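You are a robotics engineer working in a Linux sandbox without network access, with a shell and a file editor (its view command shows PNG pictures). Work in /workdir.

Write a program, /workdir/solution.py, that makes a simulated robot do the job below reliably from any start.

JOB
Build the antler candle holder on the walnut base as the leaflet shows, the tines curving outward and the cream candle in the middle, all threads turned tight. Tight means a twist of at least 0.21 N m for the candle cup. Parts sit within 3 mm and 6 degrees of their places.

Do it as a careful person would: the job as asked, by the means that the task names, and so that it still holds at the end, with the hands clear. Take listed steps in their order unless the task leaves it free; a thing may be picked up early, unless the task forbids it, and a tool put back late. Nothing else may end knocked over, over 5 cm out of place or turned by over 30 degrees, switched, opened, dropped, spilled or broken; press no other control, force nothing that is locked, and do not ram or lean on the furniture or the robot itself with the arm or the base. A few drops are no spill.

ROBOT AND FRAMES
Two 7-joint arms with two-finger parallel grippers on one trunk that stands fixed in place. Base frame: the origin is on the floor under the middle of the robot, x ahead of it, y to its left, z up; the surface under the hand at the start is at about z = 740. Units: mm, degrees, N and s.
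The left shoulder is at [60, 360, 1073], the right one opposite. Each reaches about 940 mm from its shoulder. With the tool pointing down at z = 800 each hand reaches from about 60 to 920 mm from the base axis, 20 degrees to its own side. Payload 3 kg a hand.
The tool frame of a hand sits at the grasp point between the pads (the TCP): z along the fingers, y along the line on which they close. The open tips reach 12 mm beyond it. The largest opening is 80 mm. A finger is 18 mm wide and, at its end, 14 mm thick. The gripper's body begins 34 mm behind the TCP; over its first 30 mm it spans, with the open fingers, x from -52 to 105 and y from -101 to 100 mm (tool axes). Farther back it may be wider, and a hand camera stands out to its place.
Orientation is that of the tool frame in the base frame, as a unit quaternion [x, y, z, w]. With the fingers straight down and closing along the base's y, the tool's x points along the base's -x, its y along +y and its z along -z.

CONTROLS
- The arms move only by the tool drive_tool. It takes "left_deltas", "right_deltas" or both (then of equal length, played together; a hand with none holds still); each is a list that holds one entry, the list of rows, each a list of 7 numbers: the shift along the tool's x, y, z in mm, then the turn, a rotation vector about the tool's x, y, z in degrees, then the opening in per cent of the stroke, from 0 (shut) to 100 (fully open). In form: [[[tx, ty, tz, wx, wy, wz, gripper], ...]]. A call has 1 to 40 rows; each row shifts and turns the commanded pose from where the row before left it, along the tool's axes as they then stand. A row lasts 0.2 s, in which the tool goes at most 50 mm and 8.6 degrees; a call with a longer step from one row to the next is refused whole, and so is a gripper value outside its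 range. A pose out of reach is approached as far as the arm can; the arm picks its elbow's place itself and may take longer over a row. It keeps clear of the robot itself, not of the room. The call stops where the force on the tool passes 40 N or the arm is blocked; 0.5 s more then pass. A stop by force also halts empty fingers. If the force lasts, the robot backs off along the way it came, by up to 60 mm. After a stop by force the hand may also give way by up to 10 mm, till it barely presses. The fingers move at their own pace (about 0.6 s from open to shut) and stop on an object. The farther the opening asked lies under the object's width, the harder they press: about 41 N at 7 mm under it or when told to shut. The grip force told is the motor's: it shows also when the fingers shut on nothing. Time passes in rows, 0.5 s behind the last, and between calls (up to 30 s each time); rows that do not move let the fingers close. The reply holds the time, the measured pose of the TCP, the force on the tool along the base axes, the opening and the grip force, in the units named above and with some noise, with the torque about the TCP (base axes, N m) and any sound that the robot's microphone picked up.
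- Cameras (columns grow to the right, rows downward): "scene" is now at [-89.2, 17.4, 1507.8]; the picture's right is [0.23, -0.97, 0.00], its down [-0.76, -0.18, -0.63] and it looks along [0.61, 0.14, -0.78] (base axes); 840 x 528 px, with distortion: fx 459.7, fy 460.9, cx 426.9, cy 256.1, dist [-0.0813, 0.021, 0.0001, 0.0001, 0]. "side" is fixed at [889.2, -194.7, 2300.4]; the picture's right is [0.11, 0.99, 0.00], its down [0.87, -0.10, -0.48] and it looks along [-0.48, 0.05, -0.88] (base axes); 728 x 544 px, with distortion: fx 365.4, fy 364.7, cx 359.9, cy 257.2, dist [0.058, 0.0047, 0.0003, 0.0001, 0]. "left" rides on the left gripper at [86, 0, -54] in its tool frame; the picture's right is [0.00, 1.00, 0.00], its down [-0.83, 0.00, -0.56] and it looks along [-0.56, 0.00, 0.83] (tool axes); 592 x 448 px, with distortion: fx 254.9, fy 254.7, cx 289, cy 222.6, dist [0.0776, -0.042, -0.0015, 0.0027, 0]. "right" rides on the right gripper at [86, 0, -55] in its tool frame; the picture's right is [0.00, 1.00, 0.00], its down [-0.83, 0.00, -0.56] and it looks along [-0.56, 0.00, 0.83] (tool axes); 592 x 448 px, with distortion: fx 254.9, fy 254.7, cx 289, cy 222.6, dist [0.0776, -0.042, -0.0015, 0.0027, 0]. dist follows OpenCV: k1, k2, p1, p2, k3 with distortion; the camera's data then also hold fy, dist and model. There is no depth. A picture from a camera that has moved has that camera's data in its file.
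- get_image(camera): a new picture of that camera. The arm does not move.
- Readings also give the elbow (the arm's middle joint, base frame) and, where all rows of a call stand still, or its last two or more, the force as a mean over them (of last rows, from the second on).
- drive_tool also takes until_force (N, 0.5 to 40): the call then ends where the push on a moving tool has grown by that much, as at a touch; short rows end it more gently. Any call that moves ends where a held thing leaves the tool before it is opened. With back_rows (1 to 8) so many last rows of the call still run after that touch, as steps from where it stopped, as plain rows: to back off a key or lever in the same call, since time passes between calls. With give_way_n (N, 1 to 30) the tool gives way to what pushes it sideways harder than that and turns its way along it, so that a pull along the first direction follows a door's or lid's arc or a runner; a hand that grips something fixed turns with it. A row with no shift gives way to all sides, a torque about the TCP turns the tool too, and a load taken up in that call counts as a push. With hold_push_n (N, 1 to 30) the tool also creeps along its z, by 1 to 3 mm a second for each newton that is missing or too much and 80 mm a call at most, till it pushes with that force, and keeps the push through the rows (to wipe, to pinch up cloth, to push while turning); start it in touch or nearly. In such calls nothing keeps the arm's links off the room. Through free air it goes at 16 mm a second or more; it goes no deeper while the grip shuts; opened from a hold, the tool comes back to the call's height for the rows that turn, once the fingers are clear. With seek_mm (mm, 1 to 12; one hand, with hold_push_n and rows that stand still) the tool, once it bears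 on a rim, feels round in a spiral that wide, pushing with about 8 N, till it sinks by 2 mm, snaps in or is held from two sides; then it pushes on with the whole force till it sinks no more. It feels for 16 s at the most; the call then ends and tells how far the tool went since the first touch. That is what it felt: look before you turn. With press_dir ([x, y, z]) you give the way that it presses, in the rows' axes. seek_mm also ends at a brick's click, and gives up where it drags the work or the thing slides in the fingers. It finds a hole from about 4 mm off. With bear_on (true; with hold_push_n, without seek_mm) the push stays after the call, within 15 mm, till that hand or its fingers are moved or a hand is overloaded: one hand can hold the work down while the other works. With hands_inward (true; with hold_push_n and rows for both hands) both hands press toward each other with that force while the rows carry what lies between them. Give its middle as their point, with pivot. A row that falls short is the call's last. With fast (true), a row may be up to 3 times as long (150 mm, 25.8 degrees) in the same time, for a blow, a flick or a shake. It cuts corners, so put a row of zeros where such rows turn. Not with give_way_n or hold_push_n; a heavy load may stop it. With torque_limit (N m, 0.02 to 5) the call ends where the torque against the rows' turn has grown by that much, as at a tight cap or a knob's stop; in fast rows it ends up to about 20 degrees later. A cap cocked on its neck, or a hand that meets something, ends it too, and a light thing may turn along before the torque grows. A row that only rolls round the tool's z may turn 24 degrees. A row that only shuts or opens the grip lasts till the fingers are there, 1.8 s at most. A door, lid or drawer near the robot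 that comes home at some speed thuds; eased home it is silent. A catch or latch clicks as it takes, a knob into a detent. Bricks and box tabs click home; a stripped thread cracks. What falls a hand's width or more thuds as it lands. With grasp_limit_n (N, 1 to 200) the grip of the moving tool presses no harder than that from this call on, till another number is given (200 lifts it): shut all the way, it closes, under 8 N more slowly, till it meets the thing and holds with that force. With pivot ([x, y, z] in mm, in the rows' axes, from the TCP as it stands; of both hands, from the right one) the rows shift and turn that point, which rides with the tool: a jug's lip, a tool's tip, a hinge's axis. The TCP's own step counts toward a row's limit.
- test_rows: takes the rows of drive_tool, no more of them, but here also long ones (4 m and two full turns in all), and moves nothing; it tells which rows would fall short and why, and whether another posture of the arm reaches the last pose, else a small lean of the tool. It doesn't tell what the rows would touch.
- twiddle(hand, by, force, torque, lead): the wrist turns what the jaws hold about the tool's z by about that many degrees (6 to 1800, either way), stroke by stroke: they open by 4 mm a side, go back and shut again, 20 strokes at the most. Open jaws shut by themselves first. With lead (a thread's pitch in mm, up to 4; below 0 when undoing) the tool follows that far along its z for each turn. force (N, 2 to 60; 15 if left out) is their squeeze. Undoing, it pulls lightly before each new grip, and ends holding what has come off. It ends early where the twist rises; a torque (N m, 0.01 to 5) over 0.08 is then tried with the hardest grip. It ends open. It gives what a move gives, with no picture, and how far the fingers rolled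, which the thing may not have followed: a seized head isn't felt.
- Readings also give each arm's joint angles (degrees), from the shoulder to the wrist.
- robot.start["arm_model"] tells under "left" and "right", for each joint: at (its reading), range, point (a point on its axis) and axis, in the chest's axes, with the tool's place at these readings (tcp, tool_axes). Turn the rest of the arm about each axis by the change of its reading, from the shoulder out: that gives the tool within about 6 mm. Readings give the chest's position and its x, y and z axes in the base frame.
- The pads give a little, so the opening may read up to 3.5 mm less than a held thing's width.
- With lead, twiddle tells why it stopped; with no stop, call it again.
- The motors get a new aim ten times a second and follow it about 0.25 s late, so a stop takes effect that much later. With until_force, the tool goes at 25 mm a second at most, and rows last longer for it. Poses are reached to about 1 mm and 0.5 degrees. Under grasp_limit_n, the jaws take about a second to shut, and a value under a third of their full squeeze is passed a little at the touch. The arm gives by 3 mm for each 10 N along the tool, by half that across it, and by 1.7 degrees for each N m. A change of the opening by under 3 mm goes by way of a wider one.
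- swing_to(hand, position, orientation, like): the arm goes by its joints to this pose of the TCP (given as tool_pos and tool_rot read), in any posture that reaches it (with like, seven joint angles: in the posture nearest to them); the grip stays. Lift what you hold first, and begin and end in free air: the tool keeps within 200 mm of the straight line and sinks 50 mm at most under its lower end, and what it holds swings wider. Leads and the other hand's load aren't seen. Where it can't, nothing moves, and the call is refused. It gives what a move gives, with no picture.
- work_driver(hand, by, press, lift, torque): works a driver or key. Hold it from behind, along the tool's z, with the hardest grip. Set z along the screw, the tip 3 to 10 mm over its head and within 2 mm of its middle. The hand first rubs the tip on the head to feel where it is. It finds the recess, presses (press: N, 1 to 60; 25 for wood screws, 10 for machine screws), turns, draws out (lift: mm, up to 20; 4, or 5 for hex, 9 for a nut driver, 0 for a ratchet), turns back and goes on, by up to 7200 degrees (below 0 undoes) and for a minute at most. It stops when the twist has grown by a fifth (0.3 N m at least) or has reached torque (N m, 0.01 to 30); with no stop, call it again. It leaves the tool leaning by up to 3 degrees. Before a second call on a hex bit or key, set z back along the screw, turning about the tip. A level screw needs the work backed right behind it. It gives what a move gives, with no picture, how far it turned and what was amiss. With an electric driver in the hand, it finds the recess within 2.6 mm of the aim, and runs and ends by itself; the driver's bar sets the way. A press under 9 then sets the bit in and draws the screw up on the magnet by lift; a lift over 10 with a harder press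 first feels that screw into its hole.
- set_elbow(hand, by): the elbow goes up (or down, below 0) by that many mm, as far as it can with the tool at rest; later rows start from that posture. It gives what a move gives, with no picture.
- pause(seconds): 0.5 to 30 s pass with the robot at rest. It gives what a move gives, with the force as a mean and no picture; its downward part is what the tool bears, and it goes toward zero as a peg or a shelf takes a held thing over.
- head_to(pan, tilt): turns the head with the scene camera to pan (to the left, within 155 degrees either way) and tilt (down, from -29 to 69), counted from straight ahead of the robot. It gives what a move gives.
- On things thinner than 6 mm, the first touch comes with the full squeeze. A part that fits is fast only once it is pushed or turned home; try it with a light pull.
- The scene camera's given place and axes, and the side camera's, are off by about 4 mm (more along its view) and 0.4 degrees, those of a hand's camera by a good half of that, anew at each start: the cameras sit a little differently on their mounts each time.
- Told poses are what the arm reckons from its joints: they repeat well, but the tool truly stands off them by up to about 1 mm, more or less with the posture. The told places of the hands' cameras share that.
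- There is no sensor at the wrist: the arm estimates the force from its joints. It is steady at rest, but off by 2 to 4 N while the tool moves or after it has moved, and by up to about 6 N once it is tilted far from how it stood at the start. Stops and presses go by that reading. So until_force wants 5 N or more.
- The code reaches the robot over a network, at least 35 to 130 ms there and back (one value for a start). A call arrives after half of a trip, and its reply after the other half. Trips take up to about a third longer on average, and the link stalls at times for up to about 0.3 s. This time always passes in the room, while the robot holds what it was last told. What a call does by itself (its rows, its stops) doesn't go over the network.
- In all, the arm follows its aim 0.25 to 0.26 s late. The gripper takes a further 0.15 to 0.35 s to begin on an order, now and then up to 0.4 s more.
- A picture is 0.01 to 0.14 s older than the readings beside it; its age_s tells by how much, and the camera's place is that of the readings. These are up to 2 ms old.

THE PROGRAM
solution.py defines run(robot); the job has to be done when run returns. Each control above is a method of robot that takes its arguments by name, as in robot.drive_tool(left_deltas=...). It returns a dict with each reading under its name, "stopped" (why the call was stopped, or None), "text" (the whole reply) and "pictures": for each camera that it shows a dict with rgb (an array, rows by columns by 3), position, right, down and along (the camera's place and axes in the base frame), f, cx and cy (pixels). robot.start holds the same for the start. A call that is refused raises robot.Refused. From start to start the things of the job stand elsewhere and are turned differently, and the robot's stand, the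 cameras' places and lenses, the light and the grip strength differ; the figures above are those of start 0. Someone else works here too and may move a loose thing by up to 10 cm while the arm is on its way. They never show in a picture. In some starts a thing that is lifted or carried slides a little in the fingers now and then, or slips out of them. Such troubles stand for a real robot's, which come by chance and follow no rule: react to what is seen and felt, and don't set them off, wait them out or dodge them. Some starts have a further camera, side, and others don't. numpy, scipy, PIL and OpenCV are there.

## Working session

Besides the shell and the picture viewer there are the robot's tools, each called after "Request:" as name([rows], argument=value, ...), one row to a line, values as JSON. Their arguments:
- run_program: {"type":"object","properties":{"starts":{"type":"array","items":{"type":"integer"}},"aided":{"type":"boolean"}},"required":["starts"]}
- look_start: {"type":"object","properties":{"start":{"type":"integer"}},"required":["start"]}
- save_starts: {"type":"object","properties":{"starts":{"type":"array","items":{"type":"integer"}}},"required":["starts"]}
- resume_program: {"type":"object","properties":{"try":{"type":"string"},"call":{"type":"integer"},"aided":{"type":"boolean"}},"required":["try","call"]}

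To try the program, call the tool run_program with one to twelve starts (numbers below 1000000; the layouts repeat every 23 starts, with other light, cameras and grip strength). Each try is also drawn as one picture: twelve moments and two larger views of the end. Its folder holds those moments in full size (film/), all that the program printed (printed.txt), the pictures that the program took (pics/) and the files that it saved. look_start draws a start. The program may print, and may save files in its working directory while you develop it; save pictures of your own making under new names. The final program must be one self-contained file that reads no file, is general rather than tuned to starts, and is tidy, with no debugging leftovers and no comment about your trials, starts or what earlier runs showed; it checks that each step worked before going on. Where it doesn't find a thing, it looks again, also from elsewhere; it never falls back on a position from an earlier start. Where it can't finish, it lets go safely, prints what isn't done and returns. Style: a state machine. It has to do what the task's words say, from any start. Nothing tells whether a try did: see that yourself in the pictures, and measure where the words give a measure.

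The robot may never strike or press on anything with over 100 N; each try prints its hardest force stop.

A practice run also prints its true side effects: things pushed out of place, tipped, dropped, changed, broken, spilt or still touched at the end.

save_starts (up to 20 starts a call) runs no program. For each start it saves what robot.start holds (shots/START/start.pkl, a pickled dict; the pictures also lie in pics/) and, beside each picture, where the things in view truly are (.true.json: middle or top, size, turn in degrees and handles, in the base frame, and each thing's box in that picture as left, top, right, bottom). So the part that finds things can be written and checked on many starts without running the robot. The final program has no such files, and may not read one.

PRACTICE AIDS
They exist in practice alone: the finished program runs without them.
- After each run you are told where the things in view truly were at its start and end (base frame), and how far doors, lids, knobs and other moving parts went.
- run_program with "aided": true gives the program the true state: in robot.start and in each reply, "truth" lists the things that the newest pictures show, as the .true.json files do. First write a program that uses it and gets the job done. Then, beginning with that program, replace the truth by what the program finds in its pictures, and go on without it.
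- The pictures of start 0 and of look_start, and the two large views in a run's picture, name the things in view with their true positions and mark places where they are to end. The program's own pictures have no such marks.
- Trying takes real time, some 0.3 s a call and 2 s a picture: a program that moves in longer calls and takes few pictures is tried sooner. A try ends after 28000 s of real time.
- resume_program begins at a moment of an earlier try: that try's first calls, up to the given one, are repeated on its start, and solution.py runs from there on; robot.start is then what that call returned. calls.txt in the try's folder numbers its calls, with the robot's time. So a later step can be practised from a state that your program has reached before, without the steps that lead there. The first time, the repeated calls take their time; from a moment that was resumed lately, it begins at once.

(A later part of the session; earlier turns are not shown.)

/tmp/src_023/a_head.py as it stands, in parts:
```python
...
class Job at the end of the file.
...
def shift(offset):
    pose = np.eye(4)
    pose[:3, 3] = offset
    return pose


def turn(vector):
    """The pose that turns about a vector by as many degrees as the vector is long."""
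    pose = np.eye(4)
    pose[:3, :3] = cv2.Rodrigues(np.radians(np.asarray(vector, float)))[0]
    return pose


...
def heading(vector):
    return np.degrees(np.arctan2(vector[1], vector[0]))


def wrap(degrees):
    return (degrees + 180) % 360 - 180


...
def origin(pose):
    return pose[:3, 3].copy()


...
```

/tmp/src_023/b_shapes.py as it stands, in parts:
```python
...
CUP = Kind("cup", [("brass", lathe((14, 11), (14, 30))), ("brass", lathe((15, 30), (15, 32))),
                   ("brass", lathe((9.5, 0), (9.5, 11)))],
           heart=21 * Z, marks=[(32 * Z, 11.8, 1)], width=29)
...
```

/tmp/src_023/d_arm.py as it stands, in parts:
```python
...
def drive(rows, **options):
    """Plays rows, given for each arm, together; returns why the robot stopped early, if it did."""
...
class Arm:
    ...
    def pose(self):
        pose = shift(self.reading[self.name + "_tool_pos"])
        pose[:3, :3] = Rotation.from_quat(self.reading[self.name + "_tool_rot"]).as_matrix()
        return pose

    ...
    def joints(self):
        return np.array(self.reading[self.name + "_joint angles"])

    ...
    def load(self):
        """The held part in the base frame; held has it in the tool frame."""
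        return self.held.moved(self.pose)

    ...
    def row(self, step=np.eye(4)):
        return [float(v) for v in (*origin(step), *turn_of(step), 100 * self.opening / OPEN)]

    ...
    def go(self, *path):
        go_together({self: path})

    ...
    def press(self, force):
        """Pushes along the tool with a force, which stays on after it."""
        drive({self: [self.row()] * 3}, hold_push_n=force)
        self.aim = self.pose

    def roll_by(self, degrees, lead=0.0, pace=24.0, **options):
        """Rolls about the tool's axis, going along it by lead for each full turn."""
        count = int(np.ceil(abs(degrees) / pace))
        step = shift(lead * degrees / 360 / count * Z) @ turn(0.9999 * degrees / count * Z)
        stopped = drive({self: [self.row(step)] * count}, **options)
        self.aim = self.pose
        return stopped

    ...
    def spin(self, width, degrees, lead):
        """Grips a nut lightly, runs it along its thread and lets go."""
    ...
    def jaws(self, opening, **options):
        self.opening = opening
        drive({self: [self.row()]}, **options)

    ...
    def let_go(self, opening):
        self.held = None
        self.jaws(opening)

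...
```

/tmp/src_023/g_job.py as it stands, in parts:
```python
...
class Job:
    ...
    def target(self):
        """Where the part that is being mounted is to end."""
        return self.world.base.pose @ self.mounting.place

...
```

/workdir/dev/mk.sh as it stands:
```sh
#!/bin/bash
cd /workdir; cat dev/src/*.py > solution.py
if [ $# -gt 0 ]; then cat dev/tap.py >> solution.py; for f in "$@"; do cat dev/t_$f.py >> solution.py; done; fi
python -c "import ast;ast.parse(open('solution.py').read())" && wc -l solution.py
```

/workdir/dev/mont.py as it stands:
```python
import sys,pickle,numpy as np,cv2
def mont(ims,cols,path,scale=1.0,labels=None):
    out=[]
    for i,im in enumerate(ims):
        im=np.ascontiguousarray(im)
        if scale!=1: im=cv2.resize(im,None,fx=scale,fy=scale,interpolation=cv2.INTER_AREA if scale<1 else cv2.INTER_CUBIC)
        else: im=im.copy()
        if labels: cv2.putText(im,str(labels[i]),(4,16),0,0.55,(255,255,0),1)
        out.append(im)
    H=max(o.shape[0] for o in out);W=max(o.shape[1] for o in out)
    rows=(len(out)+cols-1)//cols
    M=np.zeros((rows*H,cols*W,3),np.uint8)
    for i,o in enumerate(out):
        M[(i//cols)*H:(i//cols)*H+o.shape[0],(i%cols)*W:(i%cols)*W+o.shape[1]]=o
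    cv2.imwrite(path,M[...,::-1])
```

```bash
cd /workdir; tail -42 runs/009_start46/log.txt | cut -c1-190; tail -22 runs/009_start46/solution.py | cut -c1-220
```

```text
72 r drive {'hold_push_n': 7.0, 'torque_limit': 0.4} t 182.1 p [624.2, 17.4, 841.8] F [-0.1, 1.2, 6.1] T [0.03, 0.07, 0.03] w 30.2 15.5 q [ 77  56 -53  93  52  58 -16] 
   TQ [-0.04, -0.21, -0.2] -0.15
76 r drive  t 188.7 p [624.2, 17.2, 841.3] F [-2.2, 0.1, 4.1] T [0.05, -0.06, 0.25] w 29.4 12.3 q [ 77  57 -54  93  53  58  -5] 
   TQ [0.16, 0.18, 0.15] 0.16
[([626.0, 118.0, 797.0], -92.0), ([624.0, 18.0, 819.0], -69.0), ([623.0, 17.0, 797.0], -150.0)]
81 r drive  t 195.6 p [624.2, 17.2, 841.3] F [-0.7, 0.8, -0.4] T [0.0, -0.02, 0.0] w 40.4 0.1 q [ 77  57 -54  93  53  58  -4] 
   TQ [0.03, 0.02, 0.03] 0.03
85 r drive  t 201.2 p [624.3, 17.3, 843.2] F [-0.8, -0.1, -0.5] T [0.03, -0.1, -0.13] w 40.4 0.0 q [ 77  57 -54  93  53  59  -4] 
86 r drive  t 202.0 p [623.3, 17.2, 844.3] F [-0.2, 0.4, 0.0] T [0.01, -0.01, -0.03] w 40.4 0.1 q [ 77  56 -54  94  52  59  -4] 
87 r drive {'grasp_limit_n': 20} t 203.6 p [623.7, 17.0, 844.3] F [0.2, 0.0, -0.4] T [0.15, 0.05, -0.2] w 29.2 17.1 q [ 77  56 -54  94  52  59  -4] 
   TQ [-0.23, -0.2, -0.1] -0.18
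91 r drive {'hold_push_n': 10.0, 'torque_limit': 0.4} t 210.5 p [623.8, 17.2, 842.8] F [-4.3, 0.2, 11.1] T [0.03, -0.08, -0.08] w 29.8 16.5 q [ 78  58 -56  93  55  60  18] 
   TQ [-0.14, -0.13, -0.09] -0.12
95 r drive  t 217.0 p [623.0, 17.4, 843.3] F [-4.7, 0.3, 10.6] T [0.1, -0.14, 0.03] w 29.8 16.5 q [ 79  58 -57  94  56  60  30] 
   TQ [-0.03, -0.05, -0.06] -0.05
[([626.0, 118.0, 797.0], -92.0), ([624.0, 18.0, 819.0], -69.0), ([623.0, 17.0, 797.0], -150.0)]
100 r drive  t 223.6 p [623.0, 17.4, 843.2] F [0.0, 0.4, 0.5] T [0.13, 0.03, -0.21] w 39.8 0.0 q [ 79  58 -57  94  56  60  30] 
   TQ [-0.2, -0.14, -0.16] -0.17
104 r drive  t 229.1 p [624.2, 16.4, 841.9] F [-0.1, 1.1, 0.3] T [0.08, 0.19, -0.18] w 39.8 0.1 q [ 79  58 -57  93  56  60  30] 
105 r drive  t 229.8 p [624.0, 17.9, 844.1] F [-0.3, 0.9, -0.2] T [0.02, 0.08, -0.08] w 39.8 0.1 q [ 79  58 -57  93  56  60  30] 
106 r drive {'grasp_limit_n': 200} t 231.0 p [624.2, 17.7, 844.0] F [1.4, 0.6, 0.5] T [-0.01, 0.17, -0.12] w 29.6 28.1 q [ 79  59 -57  93  55  60  31] 
   TQ [-0.09, -0.13, -0.06] -0.09
110 r drive {'hold_push_n': 12, 'torque_limit': 0.4} t 238.4 p [625.5, 16.1, 843.0] F [3.0, -3.3, 8.9] T [-0.14, 0.26, 0.07] w 29.2 27.8 q [ 80  60 -58  93  57  61  54] 
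   TQ [0.07, -0.02, 0.04] 0.03
114 r drive  t 244.9 p [625.1, 15.9, 843.0] F [0.5, -5.1, 9.8] T [-0.08, 0.2, 0.35] w 29.6 28.0 q [ 80  61 -59  93  58  62  65] 
   TQ [0.27, 0.15, 0.03] 0.15
[([627.0, 118.0, 797.0], -92.0), ([624.0, 19.0, 819.0], -69.0), ([624.0, 18.0, 797.0], -150.0)]
119 r drive  t 251.8 p [625.0, 15.9, 843.0] F [0.3, 1.0, -0.4] T [0.0, 0.15, -0.13] w 39.6 0.0 q [ 80  60 -59  93  58  62  66] 
   TQ [-0.16, -0.21, -0.21] -0.19
123 r drive  t 257.3 p [623.5, 17.7, 842.2] F [0.6, 0.9, -0.9] T [-0.04, 0.07, -0.04] w 39.6 0.1 q [ 80  61 -59  93  58  62  66] 
124 r drive  t 258.1 p [623.7, 16.6, 842.9] F [0.3, 1.2, -0.4] T [-0.07, 0.13, -0.09] w 39.6 0.0 q [ 80  60 -59  93  58  62  66] 
125 r drive {'grasp_limit_n': 200} t 259.3 p [623.8, 16.8, 842.9] F [2.2, 2.0, -0.2] T [0.02, 0.35, 0.07] w 29.6 27.6 q [ 80  60 -59  93  58  62  66] 
   TQ [0.13, 0.0, -0.09] 0.01
129 r drive {'hold_push_n': 12, 'torque_limit': 0.4} t 267.4 p [623.6, 13.3, 843.2] F [-8.9, -8.1, 11.7] T [-0.14, 0.56, 0.1] w 29.2 27.9 q [ 81  61 -60  93  60  63  88] 
   TQ [0.02, 0.11, -0.07] 0.02
133 r drive  t 274.0 p [623.8, 16.3, 843.1] F [-6.5, -4.5, 12.2] T [-0.02, 0.03, 0.3] w 30.0 28.3 q [ 81  62 -61  93  60  63 100] 
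   TQ [0.13, 0.04, -0.07] 0.03
[([627.0, 118.0, 797.0], -92.0), ([624.0, 19.0, 820.0], -70.0), ([624.0, 18.0, 797.0], -150.0)]
138 r drive  t 281.0 p [623.4, 16.4, 842.9] F [-0.3, 0.0, 0.1] T [0.18, -0.12, -0.17] w 40.0 0.0 q [ 81  62 -61  93  60  63 100] 
   TQ [-0.17, -0.11, -0.1] -0.13
142 r drive  t 286.6 p [624.3, 16.6, 842.1] F [-0.5, -0.1, 0.2] T [0.06, 0.05, -0.12] w 40.0 0.0 q [ 81  62 -61  92  60  63 101] 
143 r drive  t 287.3 p [623.1, 17.4, 844.4] F [0.4, 0.3, -0.4] T [0.05, 0.07, -0.1] w 40.0 0.0 q [ 81  62 -61  93  60  63 101] 
    x=X(robot);h='right'
    def roll(deg,step,lead=0,**k):
        n=int(np.ceil(abs(deg)/step));r=x.call('drive_tool',show=h,right_deltas=[[[0,0,lead*deg/n/360,0,0,deg/n,float(x.g[h])]]*n],**k);x.cmd[h]=x.pose(h);return r
    def base():
        x.pic(h,'tw');log([(t['centre'],t['yaw']) for t in x.truth if t['centre'][2]>790])
    def tq(n=3):
        T=[x.call('pause',seconds=1)['right_torque'][2] for i in range(n)];log('   TQ',T,round(np.mean(T),2))
    try:
        x.still(h,1,g=50);x.by(h,[0,0,-2]);roll(-170,24)
        for i in range(7):
            x.still(h,1,g=0,grasp_limit_n=8)
            r=roll(288,24,1.25);base()
            x.still(h,1,g=50);roll(-288 if i<6 else -200,24,1.25)
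        tq(6)
        log([x.call('pause',seconds=4)['right_torque'][2] for i in range(4)])
        for f in (8,14,20,200,200):
            x.still(h,1,g=0,grasp_limit_n=f);tq()
            roll(24,3,hold_push_n=min(f*.5,12),torque_limit=.4 if f>8 else 1);tq()
            roll(12,2);tq()
            base();x.still(h,1,g=50);tq()
            x.by(h,[0,0,4]);x.cmd[h]=x.pose(h);x.move(h,[624,17,844]);
    finally: x.save()
```

```bash
cd /workdir/dev; cat > t_twist.py <<'E'

def experiment(s):
    arm=s.left;R=s.robot;D=[]
    def note(tag):
        r=R.last;T=r.get('truth',[]);c=[t for t in T if 'cup' in t['name']];b=[t for t in T if 'base' in t['name']]
        snd=[l for l in r['text'].split('\n') if 'sound' in l or 'crack' in l or 'heard' in l]
        D.append(dict(tag=tag,cup=c[0]['yaw'] if c else np.nan,cz=c[0]['centre'] if c else None,base=b[0]['yaw'] if b else np.nan,tool=heading(arm.pose[:3,0]),p=origin(arm.pose),T=r['left_torque'][2],F=r['left_contact_force'],w=arm.width,g=r['left_gripper_force'],stop=r['stopped'],snd=snd,j7=arm.joints[6]))
        pickle.dump(D,open('twist.pkl','wb'))
    def rows(n,deg,dz=0,**k):
        drive({arm:[arm.row(shift(dz*Z)@turn(deg*Z))]*n},**k)
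    def moved(): return abs(wrap(D[-1]['base']-D[0]['base']))>9
    def regrip(f=200):
        arm.jaws(40.4);note('open');arm.aim=arm.pose;arm.roll_by(arm.roll_range.mean()-50-arm.roll)
        arm.go(shift((z0-arm.pose[2,3])*Z)@arm.aim);arm.jaws(0.,grasp_limit_n=f);note('grip')
    z0=(s.target@s.mounting.hold)[2,3]+1
    note('start');arm.let_go(40.4)
    for k,st in enumerate([213]*6+[135]):
        arm.roll_by(arm.roll_range.mean()-st/2-arm.roll);rise=z0+5*(1-k/7)-arm.pose[2,3]
        if abs(rise)>2: arm.go(shift(rise*Z)@arm.aim)
        arm.spin(29.4,st,1.25)
    note('run');regrip();arm.press(6.);note('press')
    for i in range(24):
        rows(3,1);note('A')
        if moved():break
    for i in range(2):
        if moved():break
        regrip();arm.press(10.);note('press')
        for q in range(3):
            rows(5,4);note('B')
            if moved():break
    if not moved():
        regrip();arm.press(10.);note('press')
        for q in range(3):
            rows(2,15);note('C')
            if moved():break
    for f in(8,14):
        z0+=3;regrip(f);z0-=3
        for i in range(8):
            rows(2,0,.75);note('Z%d'%f)
            if D[-1]['F'][2]>30 or arm.pose[2,3]<z0-3:break
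    regrip();arm.press(10.);note('press')
    for i in range(16): rows(3,-1);note('U')
    arm.jaws(40.4);note('open');raise Quit
Job.screw=experiment
_wt=Job.ways_to
def ways_to(s,things):
    if things and things[0].kind is CUP:
        c=[t['centre'] for r in [s.robot.start]+[r[2] for r in s.robot.rec] for t in r.get('truth',[]) if 'cup' in t['name']][-1]
        things=[min(things,key=lambda t:norm(t.heart-c))]
    return _wt(s,things)
Job.ways_to=ways_to
E
echo '{"most":5,"real":1500,"only":[1,4,7]}' > cfg.json; ./mk.sh full twist
```

```text
2379 solution.py
```

Request:
run_program(starts=[83,74,96,101,81,110,82,95], aided=true)

```text
start 83: the program ran to its end; ended at 750 s after 405 calls; force stops 0; side effects: none; picture: runs/024_start83/film.png
truly, at the start (base frame, mm): walnut base middle [648.0, 106.0, 797.0], turned -89.0 degrees; knobbly antler crown middle [803.0, -203.0, 753.0], turned -106.0 degrees; antler sleeve middle [520.0, -212.0, 757.0], turned 114.0 degrees; drip pan middle [695.0, -94.0, 745.0], turned -35.0 degrees; candle middle [669.0, 370.0, 783.0], turned 90.0 degrees; antler sleeve middle [468.0, 49.0, 757.0], turned 123.0 degrees; drip pan middle [597.0, -139.0, 745.0], turned 21.0 degrees; candle middle [541.0, 247.0, 778.0], turned 125.0 degrees; antler sleeve middle [546.0, 39.0, 757.0], turned -30.0 degrees; drip pan middle [505.0, -146.0, 745.0], turned -88.0 degrees; candle middle [788.0, 506.0, 778.0], turned -84.0 degrees; antler tine middle [479.0, 454.0, 746.0], turned 74.0 degrees; antler tine middle [474.0, 118.0, 746.0], turned -102.0 degrees; antler tine middle [703.0, 529.0, 746.0], turned -90.0 degrees; antler tine middle [815.0, 422.0, 746.0], turned 174.0 degrees; candle cup middle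 [740.0, 294.0, 756.0], turned -160.0 degrees
truly, at the end (base frame, mm): walnut base middle [648.0, 106.0, 797.0], turned -89.0 degrees; knobbly antler crown middle [803.0, -203.0, 753.0], turned -106.0 degrees; antler sleeve middle [520.0, -212.0, 757.0], turned 114.0 degrees; drip pan middle [695.0, -94.0, 745.0], turned -35.0 degrees; candle middle [669.0, 370.0, 783.0], turned 90.0 degrees; antler sleeve middle [468.0, 49.0, 757.0], turned 123.0 degrees; drip pan middle [597.0, -139.0, 745.0], turned 21.0 degrees; candle middle [541.0, 247.0, 778.0], turned 125.0 degrees; antler sleeve middle [649.0, 6.0, 797.0], turned -61.0 degrees; drip pan middle [650.0, 6.0, 819.0], turned 136.0 degrees; candle middle [788.0, 506.0, 778.0], turned -84.0 degrees; antler tine middle [479.0, 454.0, 746.0], turned 74.0 degrees; antler tine middle [474.0, 118.0, 746.0], turned -102.0 degrees; antler tine middle [703.0, 529.0, 746.0], turned -90.0 degrees; antler tine middle [815.0, 422.0, 746.0], turned 174.0 degrees; candle cup middle [389.0, -46.0, 755.0], turned 120.0 degrees
call 62 MOUNT: the cup slipped out of the fingers
Not done: cup
real 1016

start 74: the program ran to its end; ended at 258 s after 172 calls; force stops 1, the hardest at 40 N; side effects: none; picture: runs/024_start74/film.png
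truly, at the start (base frame, mm): walnut base middle [649.0, 142.0, 797.0], turned -91.0 degrees; knobbly antler crown middle [568.0, -83.0, 753.0], turned -104.0 degrees; antler sleeve middle [518.0, -9.0, 757.0], turned 40.0 degrees; drip pan middle [440.0, 157.0, 745.0], turned -153.0 degrees; candle middle [603.0, 346.0, 783.0], turned 90.0 degrees; antler sleeve middle [789.0, 126.0, 757.0], turned 71.0 degrees; drip pan middle [452.0, -222.0, 745.0], turned 57.0 degrees; candle middle [533.0, 346.0, 783.0], turned 90.0 degrees; antler sleeve middle [754.0, -176.0, 757.0], turned -169.0 degrees; drip pan middle [656.0, -126.0, 745.0], turned 57.0 degrees; candle middle [791.0, 416.0, 778.0], turned -160.0 degrees; antler tine middle [547.0, 126.0, 746.0], turned -36.0 degrees; antler tine middle [470.0, 351.0, 746.0], turned -17.0 degrees; antler tine middle [877.0, 408.0, 746.0], turned 156.0 degrees; antler tine middle [796.0, 525.0, 746.0], turned 36.0 degrees; candle cup middle [748.0, 207.0, 756.0], turned 122.0 degrees
truly, at the end (base frame, mm): walnut base middle [650.0, 144.0, 797.0], turned -92.0 degrees; knobbly antler crown middle [568.0, -83.0, 753.0], turned -104.0 degrees; antler sleeve middle [648.0, 43.0, 797.0], turned 9.0 degrees; drip pan middle [440.0, 157.0, 745.0], turned -153.0 degrees; candle middle [603.0, 346.0, 783.0], turned 90.0 degrees; antler sleeve middle [789.0, 126.0, 757.0], turned 71.0 degrees; drip pan middle [647.0, 43.0, 819.0], turned 56.0 degrees; candle middle [533.0, 346.0, 783.0], turned 90.0 degrees; antler sleeve middle [754.0, -176.0, 757.0], turned -169.0 degrees; drip pan middle [656.0, -126.0, 745.0], turned 57.0 degrees; candle middle [791.0, 416.0, 778.0], turned -160.0 degrees; antler tine middle [547.0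, 126.0, 746.0], turned -36.0 degrees; antler tine middle [470.0, 351.0, 746.0], turned -17.0 degrees; antler tine middle [877.0, 408.0, 746.0], turned 156.0 degrees; antler tine middle [796.0, 525.0, 746.0], turned 36.0 degrees; candle cup middle [647.0, 44.0, 833.0], turned -81.0 degrees
solution.py:851: RuntimeWarning: invalid value encountered in scalar divide
  step = shift(lead * degrees / 360 / count * Z) @ turn(0.9999 * degrees / count * Z)
  r = _umath_linalg.det(a, signature=signature)
call 172 (step), *turn_of(step), 100 * self.opening / OPEN)]
                                               ~~~~~~~^^^^^^
  File "solution.py", line 44, in turn_of
    return Rotation.from_matrix(pose[:3, :3]).as_rotvec(degrees=True)
           ~~~~~~~~~~~~~~~~~~~~^^^^^^^^^^^^^^
  File "scipy/spatial/transform/_rotation.pyx", line 1159, in scipy.spatial.transform._rotation.Rotation.from_matrix
    u, s, vh = gufunc(a, signature=signature)
               ~~~~~~^^^^^^^^^^^^^^^^^^^^^^^^
    raise LinAlgError("SVD did not converge")
numpy.linalg.LinAlgError: SVD did not converge

real 509

start 96: the program ran to its end; ended at 294 s after 192 calls; force stops 1, the hardest at 40 N; side effects: none; picture: runs/024_start96/film.png
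truly, at the start (base frame, mm): walnut base middle [678.0, 142.0, 797.0], turned -90.0 degrees; knobbly antler crown middle [802.0, 0.0, 753.0], turned -63.0 degrees; antler sleeve middle [509.0, -89.0, 757.0], turned -175.0 degrees; drip pan middle [520.0, 81.0, 745.0], turned 141.0 degrees; candle middle [704.0, 344.0, 783.0], turned 93.0 degrees; antler sleeve middle [853.0, -231.0, 757.0], turned -75.0 degrees; drip pan middle [452.0, -241.0, 745.0], turned -113.0 degrees; candle middle [634.0, 339.0, 783.0], turned 93.0 degrees; antler sleeve middle [716.0, -57.0, 757.0], turned -137.0 degrees; drip pan middle [621.0, -170.0, 745.0], turned -20.0 degrees; candle middle [745.0, 488.0, 778.0], turned 45.0 degrees; antler tine middle [498.0, 197.0, 746.0], turned -73.0 degrees; antler tine middle [531.0, 167.0, 746.0], turned 90.0 degrees; antler tine middle [830.0, 327.0, 755.0], turned 133.0 degrees; antler tine middle [902.0, 417.0, 746.0], turned -7.0 degrees; candle cup middle [529.0, 275.0, 756.0], turned 80.0 degrees
truly, at the end (base frame, mm): walnut base middle [683.0, 141.0, 797.0], turned -94.0 degrees; knobbly antler crown middle [802.0, 0.0, 753.0], turned -63.0 degrees; antler sleeve middle [677.0, 41.0, 797.0], turned 149.0 degrees; drip pan middle [520.0, 81.0, 745.0], turned 141.0 degrees; candle middle [704.0, 344.0, 783.0], turned 93.0 degrees; antler sleeve middle [853.0, -231.0, 757.0], turned -75.0 degrees; drip pan middle [677.0, 41.0, 819.0], turned 64.0 degrees; candle middle [634.0, 339.0, 783.0], turned 93.0 degrees; antler sleeve middle [716.0, -57.0, 757.0], turned -137.0 degrees; drip pan middle [621.0, -170.0, 745.0], turned -20.0 degrees; candle middle [745.0, 488.0, 778.0], turned 45.0 degrees; antler tine middle [498.0, 197.0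, 746.0], turned -73.0 degrees; antler tine middle [531.0, 167.0, 746.0], turned 90.0 degrees; antler tine middle [830.0, 327.0, 755.0], turned 133.0 degrees; antler tine middle [902.0, 417.0, 746.0], turned -7.0 degrees; candle cup middle [677.0, 41.0, 833.0], turned -177.0 degrees
quit, left 1
real 596

start 101: the program ran to its end; ended at 302 s after 194 calls; force stops 0; side effects: none; picture: runs/024_start101/film.png
truly, at the start (base frame, mm): walnut base middle [646.0, 104.0, 797.0], turned -89.0 degrees; knobbly antler crown middle [688.0, -108.0, 753.0], turned -13.0 degrees; antler sleeve middle [514.0, -206.0, 757.0], turned -115.0 degrees; drip pan middle [434.0, 107.0, 745.0], turned 145.0 degrees; candle middle [669.0, 370.0, 783.0], turned 90.0 degrees; antler sleeve middle [378.0, 28.0, 757.0], turned -110.0 degrees; drip pan middle [613.0, -89.0, 745.0], turned 84.0 degrees; candle middle [599.0, 370.0, 783.0], turned 90.0 degrees; antler sleeve middle [769.0, 143.0, 757.0], turned 121.0 degrees; drip pan middle [464.0, 0.0, 745.0], turned -131.0 degrees; candle middle [840.0, 495.0, 778.0], turned 30.0 degrees; antler tine middle [512.0, 411.0, 746.0], turned -155.0 degrees; antler tine middle [760.0, 226.0, 746.0], turned -61.0 degrees; antler tine middle [698.0, 439.0, 793.0], turned 0.0 degrees; antler tine middle [722.0, 500.0, 746.0], turned 17.0 degrees; candle cup middle [479.0, 288.0, 756.0], turned 29.0 degrees
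truly, at the end (base frame, mm): walnut base middle [661.0, 103.0, 797.0], turned -97.0 degrees; knobbly antler crown middle [688.0, -108.0, 753.0], turned -13.0 degrees; antler sleeve middle [514.0, -206.0, 757.0], turned -115.0 degrees; drip pan middle [434.0, 107.0, 745.0], turned 145.0 degrees; candle middle [669.0, 370.0, 783.0], turned 90.0 degrees; antler sleeve middle [378.0, 28.0, 757.0], turned -110.0 degrees; drip pan middle [649.0, 4.0, 819.0], turned -135.0 degrees; candle middle [599.0, 370.0, 783.0], turned 90.0 degrees; antler sleeve middle [648.0, 4.0, 797.0], turned -37.0 degrees; drip pan middle [464.0, 0.0, 745.0], turned -131.0 degrees; candle middle [840.0, 495.0, 778.0], turned 30.0 degrees; antler tine middle [512.0, 411.0, 746.0], turned -155.0 degrees; antler tine middle [760.0, 226.0, 746.0], turned -61.0 degrees; antler tine middle [698.0, 439.0, 793.0], turned 0.0 degrees; antler tine middle [722.0, 500.0, 746.0], turned 17.0 degrees; candle cup middle [648.0, 4.0, 833.0], turned 104.0 degrees
quit, left 1
real 571

start 81: the program ran to its end; ended at 336 s after 228 calls; force stops 0; side effects: candle pan is still touched; picture: runs/024_start81/film.png
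truly, at the start (base frame, mm): walnut base middle [596.0, 84.0, 797.0], turned -85.0 degrees; knobbly antler crown middle [748.0, -157.0, 753.0], turned -143.0 degrees; antler sleeve middle [401.0, 28.0, 757.0], turned 37.0 degrees; drip pan middle [456.0, 132.0, 745.0], turned 179.0 degrees; candle middle [669.0, 370.0, 783.0], turned 90.0 degrees; antler sleeve middle [692.0, 78.0, 757.0], turned 94.0 degrees; drip pan middle [752.0, -44.0, 745.0], turned -85.0 degrees; candle middle [599.0, 370.0, 783.0], turned 90.0 degrees; antler sleeve middle [494.0, 17.0, 757.0], turned 64.0 degrees; drip pan middle [615.0, -183.0, 745.0], turned -111.0 degrees; candle middle [739.0, 370.0, 783.0], turned 90.0 degrees; antler tine middle [616.0, 282.0, 746.0], turned -85.0 degrees; antler tine middle [520.0, 406.0, 746.0], turned -74.0 degrees; antler tine middle [727.0, 525.0, 746.0], turned 59.0 degrees; antler tine middle [755.0, 319.0, 746.0], turned -107.0 degrees; candle cup middle [913.0, 364.0, 756.0], turned -95.0 degrees
truly, at the end (base frame, mm): walnut base middle [619.0, 84.0, 797.0], turned -100.0 degrees; knobbly antler crown middle [748.0, -157.0, 753.0], turned -143.0 degrees; antler sleeve middle [401.0, 28.0, 757.0], turned 37.0 degrees; drip pan middle [456.0, 132.0, 745.0], turned 179.0 degrees; candle middle [669.0, 370.0, 783.0], turned 90.0 degrees; antler sleeve middle [603.0, -15.0, 797.0], turned 94.0 degrees; drip pan middle [752.0, -44.0, 745.0], turned -85.0 degrees; candle middle [599.0, 370.0, 783.0], turned 90.0 degrees; antler sleeve middle [494.0, 17.0, 757.0], turned 64.0 degrees; drip pan middle [603.0, -15.0, 819.0], turned -163.0 degrees; candle middle [739.0, 370.0, 783.0], turned 90.0 degrees; antler tine middle [616.0, 282.0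, 746.0], turned -85.0 degrees; antler tine middle [520.0, 406.0, 746.0], turned -74.0 degrees; antler tine middle [727.0, 525.0, 746.0], turned 59.0 degrees; antler tine middle [755.0, 319.0, 746.0], turned -107.0 degrees; candle cup middle [603.0, -15.0, 833.0], turned 71.0 degrees
quit, left 1
real 630

start 110: the program ran to its end; ended at 291 s after 195 calls; force stops 1, the hardest at 40 N; side effects: none; picture: runs/024_start110/film.png
truly, at the start (base frame, mm): walnut base middle [507.0, 102.0, 797.0], turned -177.0 degrees; knobbly antler crown middle [530.0, -210.0, 753.0], turned -159.0 degrees; antler sleeve middle [525.0, 4.0, 757.0], turned -83.0 degrees; drip pan middle [621.0, -163.0, 745.0], turned -117.0 degrees; candle middle [669.0, 370.0, 783.0], turned 90.0 degrees; antler sleeve middle [697.0, 19.0, 757.0], turned 12.0 degrees; drip pan middle [802.0, -208.0, 745.0], turned 178.0 degrees; candle middle [448.0, 372.0, 778.0], turned -171.0 degrees; antler sleeve middle [879.0, -153.0, 757.0], turned -146.0 degrees; drip pan middle [740.0, -107.0, 745.0], turned 69.0 degrees; candle middle [821.0, 369.0, 778.0], turned -26.0 degrees; antler tine middle [594.0, 518.0, 746.0], turned -74.0 degrees; antler tine middle [488.0, 247.0, 746.0], turned -5.0 degrees; antler tine middle [743.0, 482.0, 746.0], turned 63.0 degrees; antler tine middle [920.0, 450.0, 746.0], turned -160.0 degrees; candle cup middle [731.0, 224.0, 756.0], turned -132.0 degrees
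truly, at the end (base frame, mm): walnut base middle [504.0, 105.0, 797.0], turned -176.0 degrees; knobbly antler crown middle [530.0, -210.0, 753.0], turned -159.0 degrees; antler sleeve middle [404.0, 98.0, 797.0], turned -18.0 degrees; drip pan middle [404.0, 98.0, 819.0], turned -53.0 degrees; candle middle [669.0, 370.0, 783.0], turned 90.0 degrees; antler sleeve middle [697.0, 19.0, 757.0], turned 12.0 degrees; drip pan middle [802.0, -208.0, 745.0], turned 178.0 degrees; candle middle [448.0, 372.0, 778.0], turned -171.0 degrees; antler sleeve middle [879.0, -153.0, 757.0], turned -146.0 degrees; drip pan middle [740.0, -107.0, 745.0], turned 69.0 degrees; candle middle [821.0, 369.0, 778.0], turned -26.0 degrees; antler tine middle [594.0, 518.0, 746.0], turned -74.0 degrees; antler tine middle [488.0, 247.0, 746.0], turned -5.0 degrees; antler tine middle [743.0, 482.0, 746.0], turned 63.0 degrees; antler tine middle [920.0, 450.0, 746.0], turned -160.0 degrees; candle cup middle [404.0, 98.0, 833.0], turned 121.0 degrees
quit, left 1
real 550

start 82: the program ran to its end; ended at 266 s after 183 calls; force stops 0; side effects: none; picture: runs/024_start82/film.png
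truly, at the start (base frame, mm): walnut base middle [624.0, 117.0, 797.0], turned -90.0 degrees; knobbly antler crown middle [514.0, -295.0, 753.0], turned -176.0 degrees; antler sleeve middle [667.0, -193.0, 757.0], turned 51.0 degrees; drip pan middle [576.0, -96.0, 745.0], turned 114.0 degrees; candle middle [669.0, 370.0, 783.0], turned 90.0 degrees; antler sleeve middle [515.0, 61.0, 757.0], turned 179.0 degrees; drip pan middle [491.0, 133.0, 745.0], turned 44.0 degrees; candle middle [599.0, 370.0, 783.0], turned 90.0 degrees; antler sleeve middle [426.0, 22.0, 757.0], turned -73.0 degrees; drip pan middle [858.0, -169.0, 745.0], turned -131.0 degrees; candle middle [853.0, 370.0, 778.0], turned -42.0 degrees; antler tine middle [482.0, 253.0, 746.0], turned 72.0 degrees; antler tine middle [432.0, 402.0, 746.0], turned 159.0 degrees; antler tine middle [744.0, 310.0, 746.0], turned 49.0 degrees; antler tine middle [774.0, 494.0, 746.0], turned 42.0 degrees; candle cup middle [620.0, 502.0, 756.0], turned 46.0 degrees
truly, at the end (base frame, mm): walnut base middle [643.0, 116.0, 797.0], turned -102.0 degrees; knobbly antler crown middle [514.0, -295.0, 753.0], turned -176.0 degrees; antler sleeve middle [667.0, -193.0, 757.0], turned 51.0 degrees; drip pan middle [623.0, 18.0, 819.0], turned 87.0 degrees; candle middle [669.0, 370.0, 783.0], turned 90.0 degrees; antler sleeve middle [623.0, 18.0, 797.0], turned 144.0 degrees; drip pan middle [491.0, 133.0, 745.0], turned 44.0 degrees; candle middle [599.0, 370.0, 783.0], turned 90.0 degrees; antler sleeve middle [426.0, 22.0, 757.0], turned -73.0 degrees; drip pan middle [858.0, -169.0, 745.0], turned -131.0 degrees; candle middle [853.0, 370.0, 778.0], turned -42.0 degrees; antler tine middle [482.0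, 253.0, 746.0], turned 72.0 degrees; antler tine middle [432.0, 402.0, 746.0], turned 159.0 degrees; antler tine middle [744.0, 310.0, 746.0], turned 49.0 degrees; antler tine middle [774.0, 494.0, 746.0], turned 42.0 degrees; candle cup middle [623.0, 18.0, 833.0], turned -87.0 degrees
solution.py:851: RuntimeWarning: invalid value encountered in scalar divide
  step = shift(lead * degrees / 360 / count * Z) @ turn(0.9999 * degrees / count * Z)
  r = _umath_linalg.det(a, signature=signature)
call 183 (step), *turn_of(step), 100 * self.opening / OPEN)]
                                               ~~~~~~~^^^^^^
  File "solution.py", line 44, in turn_of
    return Rotation.from_matrix(pose[:3, :3]).as_rotvec(degrees=True)
           ~~~~~~~~~~~~~~~~~~~~^^^^^^^^^^^^^^
  File "scipy/spatial/transform/_rotation.pyx", line 1159, in scipy.spatial.transform._rotation.Rotation.from_matrix
    u, s, vh = gufunc(a, signature=signature)
               ~~~~~~^^^^^^^^^^^^^^^^^^^^^^^^
    raise LinAlgError("SVD did not converge")
numpy.linalg.LinAlgError: SVD did not converge

real 488

start 95: the program ran to its end; ended at 297 s after 202 calls; force stops 0; side effects: none; picture: runs/024_start95/film.png
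truly, at the start (base frame, mm): walnut base middle [624.0, 117.0, 797.0], turned -90.0 degrees; knobbly antler crown middle [632.0, -181.0, 753.0], turned -26.0 degrees; antler sleeve middle [512.0, 17.0, 757.0], turned -47.0 degrees; drip pan middle [488.0, -91.0, 745.0], turned -134.0 degrees; candle middle [616.0, 334.0, 783.0], turned 90.0 degrees; antler sleeve middle [746.0, -24.0, 757.0], turned -48.0 degrees; drip pan middle [800.0, -137.0, 745.0], turned -104.0 degrees; candle middle [546.0, 334.0, 783.0], turned 90.0 degrees; antler sleeve middle [717.0, -210.0, 757.0], turned -113.0 degrees; drip pan middle [697.0, -102.0, 745.0], turned 168.0 degrees; candle middle [741.0, 277.0, 778.0], turned -160.0 degrees; antler tine middle [459.0, 477.0, 746.0], turned -101.0 degrees; antler tine middle [530.0, 243.0, 746.0], turned -144.0 degrees; antler tine middle [864.0, 428.0, 746.0], turned -51.0 degrees; antler tine middle [726.0, 497.0, 746.0], turned -11.0 degrees; candle cup middle [765.0, 118.0, 756.0], turned -73.0 degrees
truly, at the end (base frame, mm): walnut base middle [644.0, 116.0, 797.0], turned -102.0 degrees; knobbly antler crown middle [632.0, -181.0, 753.0], turned -26.0 degrees; antler sleeve middle [623.0, 17.0, 797.0], turned 121.0 degrees; drip pan middle [624.0, 18.0, 819.0], turned 34.0 degrees; candle middle [616.0, 334.0, 783.0], turned 90.0 degrees; antler sleeve middle [746.0, -24.0, 757.0], turned -48.0 degrees; drip pan middle [800.0, -137.0, 745.0], turned -104.0 degrees; candle middle [546.0, 334.0, 783.0], turned 90.0 degrees; antler sleeve middle [717.0, -210.0, 757.0], turned -113.0 degrees; drip pan middle [697.0, -102.0, 745.0], turned 168.0 degrees; candle middle [741.0, 277.0, 778.0], turned -160.0 degrees; antler tine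 middle [459.0, 477.0, 746.0], turned -101.0 degrees; antler tine middle [530.0, 243.0, 746.0], turned -144.0 degrees; antler tine middle [864.0, 428.0, 746.0], turned -51.0 degrees; antler tine middle [726.0, 497.0, 746.0], turned -11.0 degrees; candle cup middle [623.0, 18.0, 833.0], turned -90.0 degrees
quit, left 1
real 595
```

```bash
cd /workdir/dev; cat > s7.py <<'E'
from core import *
for f in sorted(glob.glob('/workdir/runs/'+sys.argv[1]+'_start*/twist.pkl')):
    D=pickle.load(open(f,'rb'));d0=D[0];print('==',f.split('/')[-2],'grip',max(d['g'] for d in D),[d['snd'] for d in D if d['snd']]);line='';last=None
    for d in D[1:]:
        a=wrap(d['base']-d['cup']-d0['base']+d0['cup']);b=wrap(d0['base']-d['base'])
        if d['tag'] in('grip','run'):continue
        if d['tag']!=last: line+=('\n' if d['tag']=='press' or d['tag'][0]=='Z' else ' ')+d['tag']+':'
        last=d['tag']
        line+=' %.1f/%.0fN'%(d['p'][2]%100,d['F'][2]) if last[0]=='Z' else ' %.0f,%.0f(%.0f)'%(a,b,100*d['T'])
    print(line.strip())
E
python s7.py 024
```

```text
== 024_start101 grip 38.5 []
open: -35,0(2)
press: -35,0(-16) A: -32,0(-2) -29,0(6) -26,0(3) -22,0(-4) -20,0(-4) -17,0(-9) -14,0(-7) -11,0(0) -8,0(3) -4,0(3) -2,0(15) 2,0(15) 4,0(19) 7,0(17) 10,0(20) 13,0(11) 16,0(39) 19,0(20) 22,0(35) 24,0(46) 26,1(35) 28,2(68) 29,3(62) 30,3(53) open: 30,3(-4)
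press: 29,4(-3) B: 30,4(60) 30,4(19) 31,4(36) open: 31,4(-6)
press: 31,4(-34) B: 32,8(48) 33,9(38) 33,11(62) open: 33,11(20)
Z8: 45.7/1N 45.6/6N 44.6/9N 44.0/8N 42.8/9N 41.6/10N 40.3/10N 38.6/10N open: 33,11(-2)
Z14: 42.8/3N 42.8/6N 42.8/8N 42.8/11N 40.3/12N 39.1/12N open: 33,11(6)
press: 33,11(11) U: 33,11(-3) 33,11(-62) 31,10(-25) 29,9(-61) 27,9(-60) 24,8(-46) 21,8(-37) 18,8(-46) 15,8(-38) 12,8(-16) 9,8(-4) 6,8(-10) 3,8(-3) 0,8(-9) -3,8(-7) -6,8(3) open: -6,8(5)
== 024_start110 grip 23.0 []
open: -25,0(1)
press: -25,0(2) A: -22,0(6) -19,0(8) -16,0(6) -13,0(3) -10,0(-4) -7,0(5) -4,0(-4) -1,0(-7) 2,0(-2) 5,0(3) 8,0(19) 11,0(7) 14,0(19) 16,0(34) 17,0(44) 17,0(22) 18,0(23) 18,0(1) 18,0(11) 18,0(-12) 18,0(5) 18,0(2) 19,0(20) 20,0(43) open: 20,0(11)
press: 20,0(6) B: 19,1(23) 20,1(54) 23,1(26) open: 23,1(3)
press: 24,0(1) B: 23,1(21) 23,1(9) 24,1(13) open: 24,1(1)
press: 24,1(-6) C: 24,1(21) 24,2(23) 25,4(11) open: 25,4(-1)
Z8: 47.0/5N 45.8/6N 44.4/6N 44.4/9N 44.1/15N 44.0/17N 43.8/23N 43.8/25N open: 25,3(-6)
Z14: 46.8/7N 46.7/9N 46.1/10N 44.3/10N 43.6/14N 42.6/11N 40.8/13N 39.1/14N open: 24,3(-2)
press: 24,3(-5) U: 24,3(-19) 24,3(-12) 24,3(-12) 24,3(-9) 24,3(-39) 23,2(-26) 23,1(-47) 23,1(-30) 22,1(-42) 23,0(-32) 22,0(-28) 22,-1(-33) 22,-1(-25) 22,-1(-19) 22,-1(-16) 22,-1(-24) open: 22,-1(-10)
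== 024_start74 grip 22.6 []
open: -54,0(12)
press: -53,0(2) A: -50,0(-6) -47,0(-7) -44,0(-11) -41,0(-6) -38,0(9) -35,0(6) -32,0(10) -29,0(13) -26,0(-1) -23,0(12) -19,0(11) -16,0(9) -14,0(9) -11,0(-4) -8,0(2) -5,0(-1) -2,0(12) 1,0(22) 4,0(22) 7,0(29) 10,0(25) 13,0(31) 16,0(46) 17,0(56) open: 17,0(30)
press: 17,0(3) B: 18,0(40) 18,0(25) 18,0(23) open: 18,0(4)
press: 18,0(-17) B: 19,0(41) 19,0(7) 19,0(39) open: 19,0(19)
press: 19,0(-1) C: 24,0(23) 24,0(32) 24,1(32) open: 24,1(7)
Z8: 45.8/2N 45.7/4N 43.6/4N 42.4/6N 42.4/9N 42.3/13N 42.3/15N 42.2/19N open: 24,1(4)
Z14: 43.9/3N 43.9/6N 42.6/7N 42.6/10N 39.4/9N open: 24,1(12)
== 024_start81 grip 29.8 []
open: -37,0(-27)
press: -36,0(-17) A: -33,0(-8) -30,0(-8) -27,0(-10) -24,0(-7) -21,0(-2) -18,0(-8) -15,0(-13) -12,0(-7) -9,0(-3) -6,0(-5) -4,0(-8) 0,0(-3) 2,0(3) 5,0(-2) 8,0(1) 11,0(15) 14,0(9) 15,0(13) 16,0(7) 16,0(5) 16,0(8) 16,0(3) 17,0(34) 20,0(34) open: 20,0(-11)
press: 20,0(-15) B: 20,0(30) 23,0(9) 23,0(23) open: 23,0(-13)
press: 23,0(-10) B: 23,0(19) 26,0(8) 26,0(33) open: 25,1(-19)
press: 26,0(-1) C: 27,2(37) 33,7(9) 40,14(30) open: 40,14(-12)
Z8: 42.4/2N 42.3/7N 40.8/8N 39.4/7N open: 39,15(-16)
Z14: 44.6/1N 44.6/4N 44.5/8N 43.4/9N 42.5/10N 42.1/12N 41.0/11N 38.9/11N open: 40,15(-17)
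press: 40,15(0) U: 40,15(-23) 39,15(-67) 36,15(-46) 35,14(-55) 32,14(-40) 29,14(-45) 25,14(-28) 22,14(-36) 19,14(-45) 16,14(-32) 13,14(-25) 10,14(-46) 7,14(-30) 4,14(-34) 1,14(-36) -2,14(-46) open: -2,14(-13)
== 024_start82 grip 36.5 []
open: -27,0(8)
press: -27,0(5) A: -24,0(6) -22,0(3) -18,0(11) -15,0(-3) -12,0(13) -10,0(11) -7,0(6) -4,0(13) -1,0(9) 2,0(18) 5,0(16) 8,0(20) 11,0(15) 14,0(36) 15,0(39) 16,0(23) 16,0(21) 16,0(9) 17,0(28) 17,0(23) 18,0(40) 21,0(56) 23,0(74) 26,0(76) open: 26,0(8)
press: 26,0(-6) B: 26,0(49) 26,0(3) 29,8(41) open: 29,8(-7)
press: 30,8(21) B: 30,9(20) 30,9(46) 31,9(25) open: 30,9(11)
press: 31,9(-2) C: 31,12(18) open: 31,12(3)
Z8: 46.1/3N 45.5/6N 44.3/7N 43.2/8N 43.2/11N 43.2/13N 43.2/17N 43.2/19N open: 31,12(13)
Z14: 43.5/3N 43.5/7N 43.3/11N 43.2/14N 43.2/16N 43.2/20N 43.2/23N 43.2/25N open: 31,12(4)
== 024_start95 grip 30.9 []
open: -43,0(-17)
press: -42,0(-7) A: -39,0(-3) -35,0(-12) -33,0(-4) -29,0(-10) -26,0(-13) -23,0(-12) -20,0(-9) -17,0(-8) -14,0(3) -11,0(0) -8,0(-7) -5,0(-3) -2,0(-1) 1,0(2) 4,0(-3) 7,0(3) 10,0(-3) 13,0(4) 15,0(26) 18,0(26) 21,0(35) 24,0(53) 24,0(34) 24,0(11) open: 24,0(-5)
press: 24,0(-7) B: 25,1(34) 25,1(22) 25,2(21) open: 25,2(-12)
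press: 25,2(-27) B: 26,2(29) 26,2(11) 27,2(25) open: 27,2(-6)
press: 27,2(-4) C: 29,4(25) 31,12(17) open: 31,12(-4)
Z8: 46.0/4N 46.0/8N 45.4/8N 44.8/10N 43.6/11N 43.5/14N 43.5/17N 43.5/21N open: 31,12(0)
Z14: 43.2/3N 43.2/6N 43.2/7N 42.9/11N 41.3/13N 40.1/11N open: 31,12(-7)
press: 31,12(-15) U: 31,12(-41) 31,12(-34) 30,12(-33) 30,12(-38) 30,12(-32) 30,12(-12) 30,12(-6) 30,12(-7) 30,12(-44) 28,12(-54) 25,12(-30) 22,12(-39) 19,12(-48) 16,12(-34) 13,12(-21) 9,12(-18) open: 9,12(-9)
== 024_start96 grip 34.7 []
open: -32,0(0)
press: -31,0(-8) A: -28,0(1) -25,0(-5) -22,0(3) -19,0(8) -16,0(-5) -13,0(0) -10,0(9) -7,0(12) -4,0(6) -1,0(-8) 2,0(11) 5,0(19) 8,0(12) 11,0(6) 13,0(11) 16,0(44) 19,0(48) 22,0(50) 25,0(43) 27,0(61) 28,0(69) 29,0(53) 29,0(50) 29,0(36) open: 29,0(4)
press: 29,0(-15) B: 30,0(30) 30,0(55) 30,0(19) open: 29,1(-3)
press: 30,0(24) B: 30,0(46) 30,0(46) 30,1(21) open: 30,1(-2)
press: 30,1(-23) C: 31,4(17) 33,4(14) 32,7(41) open: 32,7(16)
Z8: 46.0/3N 45.1/5N 43.7/5N 43.6/9N 43.6/11N 43.6/14N 43.6/16N 43.6/20N open: 33,7(-9)
Z14: 43.0/1N 42.9/5N 42.9/9N 42.9/11N 40.3/8N open: 33,7(4)
press: 33,7(-14) U: 33,7(-1) 33,7(-26) 33,7(-58) 32,7(-65) 32,7(-52) 31,7(-47) 31,7(-46) 31,7(-47) 30,7(-37) 30,7(-27) 30,7(-17) 30,7(-7) 30,7(-10) 30,6(-53) 30,5(-57) 29,4(-67) open: 29,4(-7)
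```

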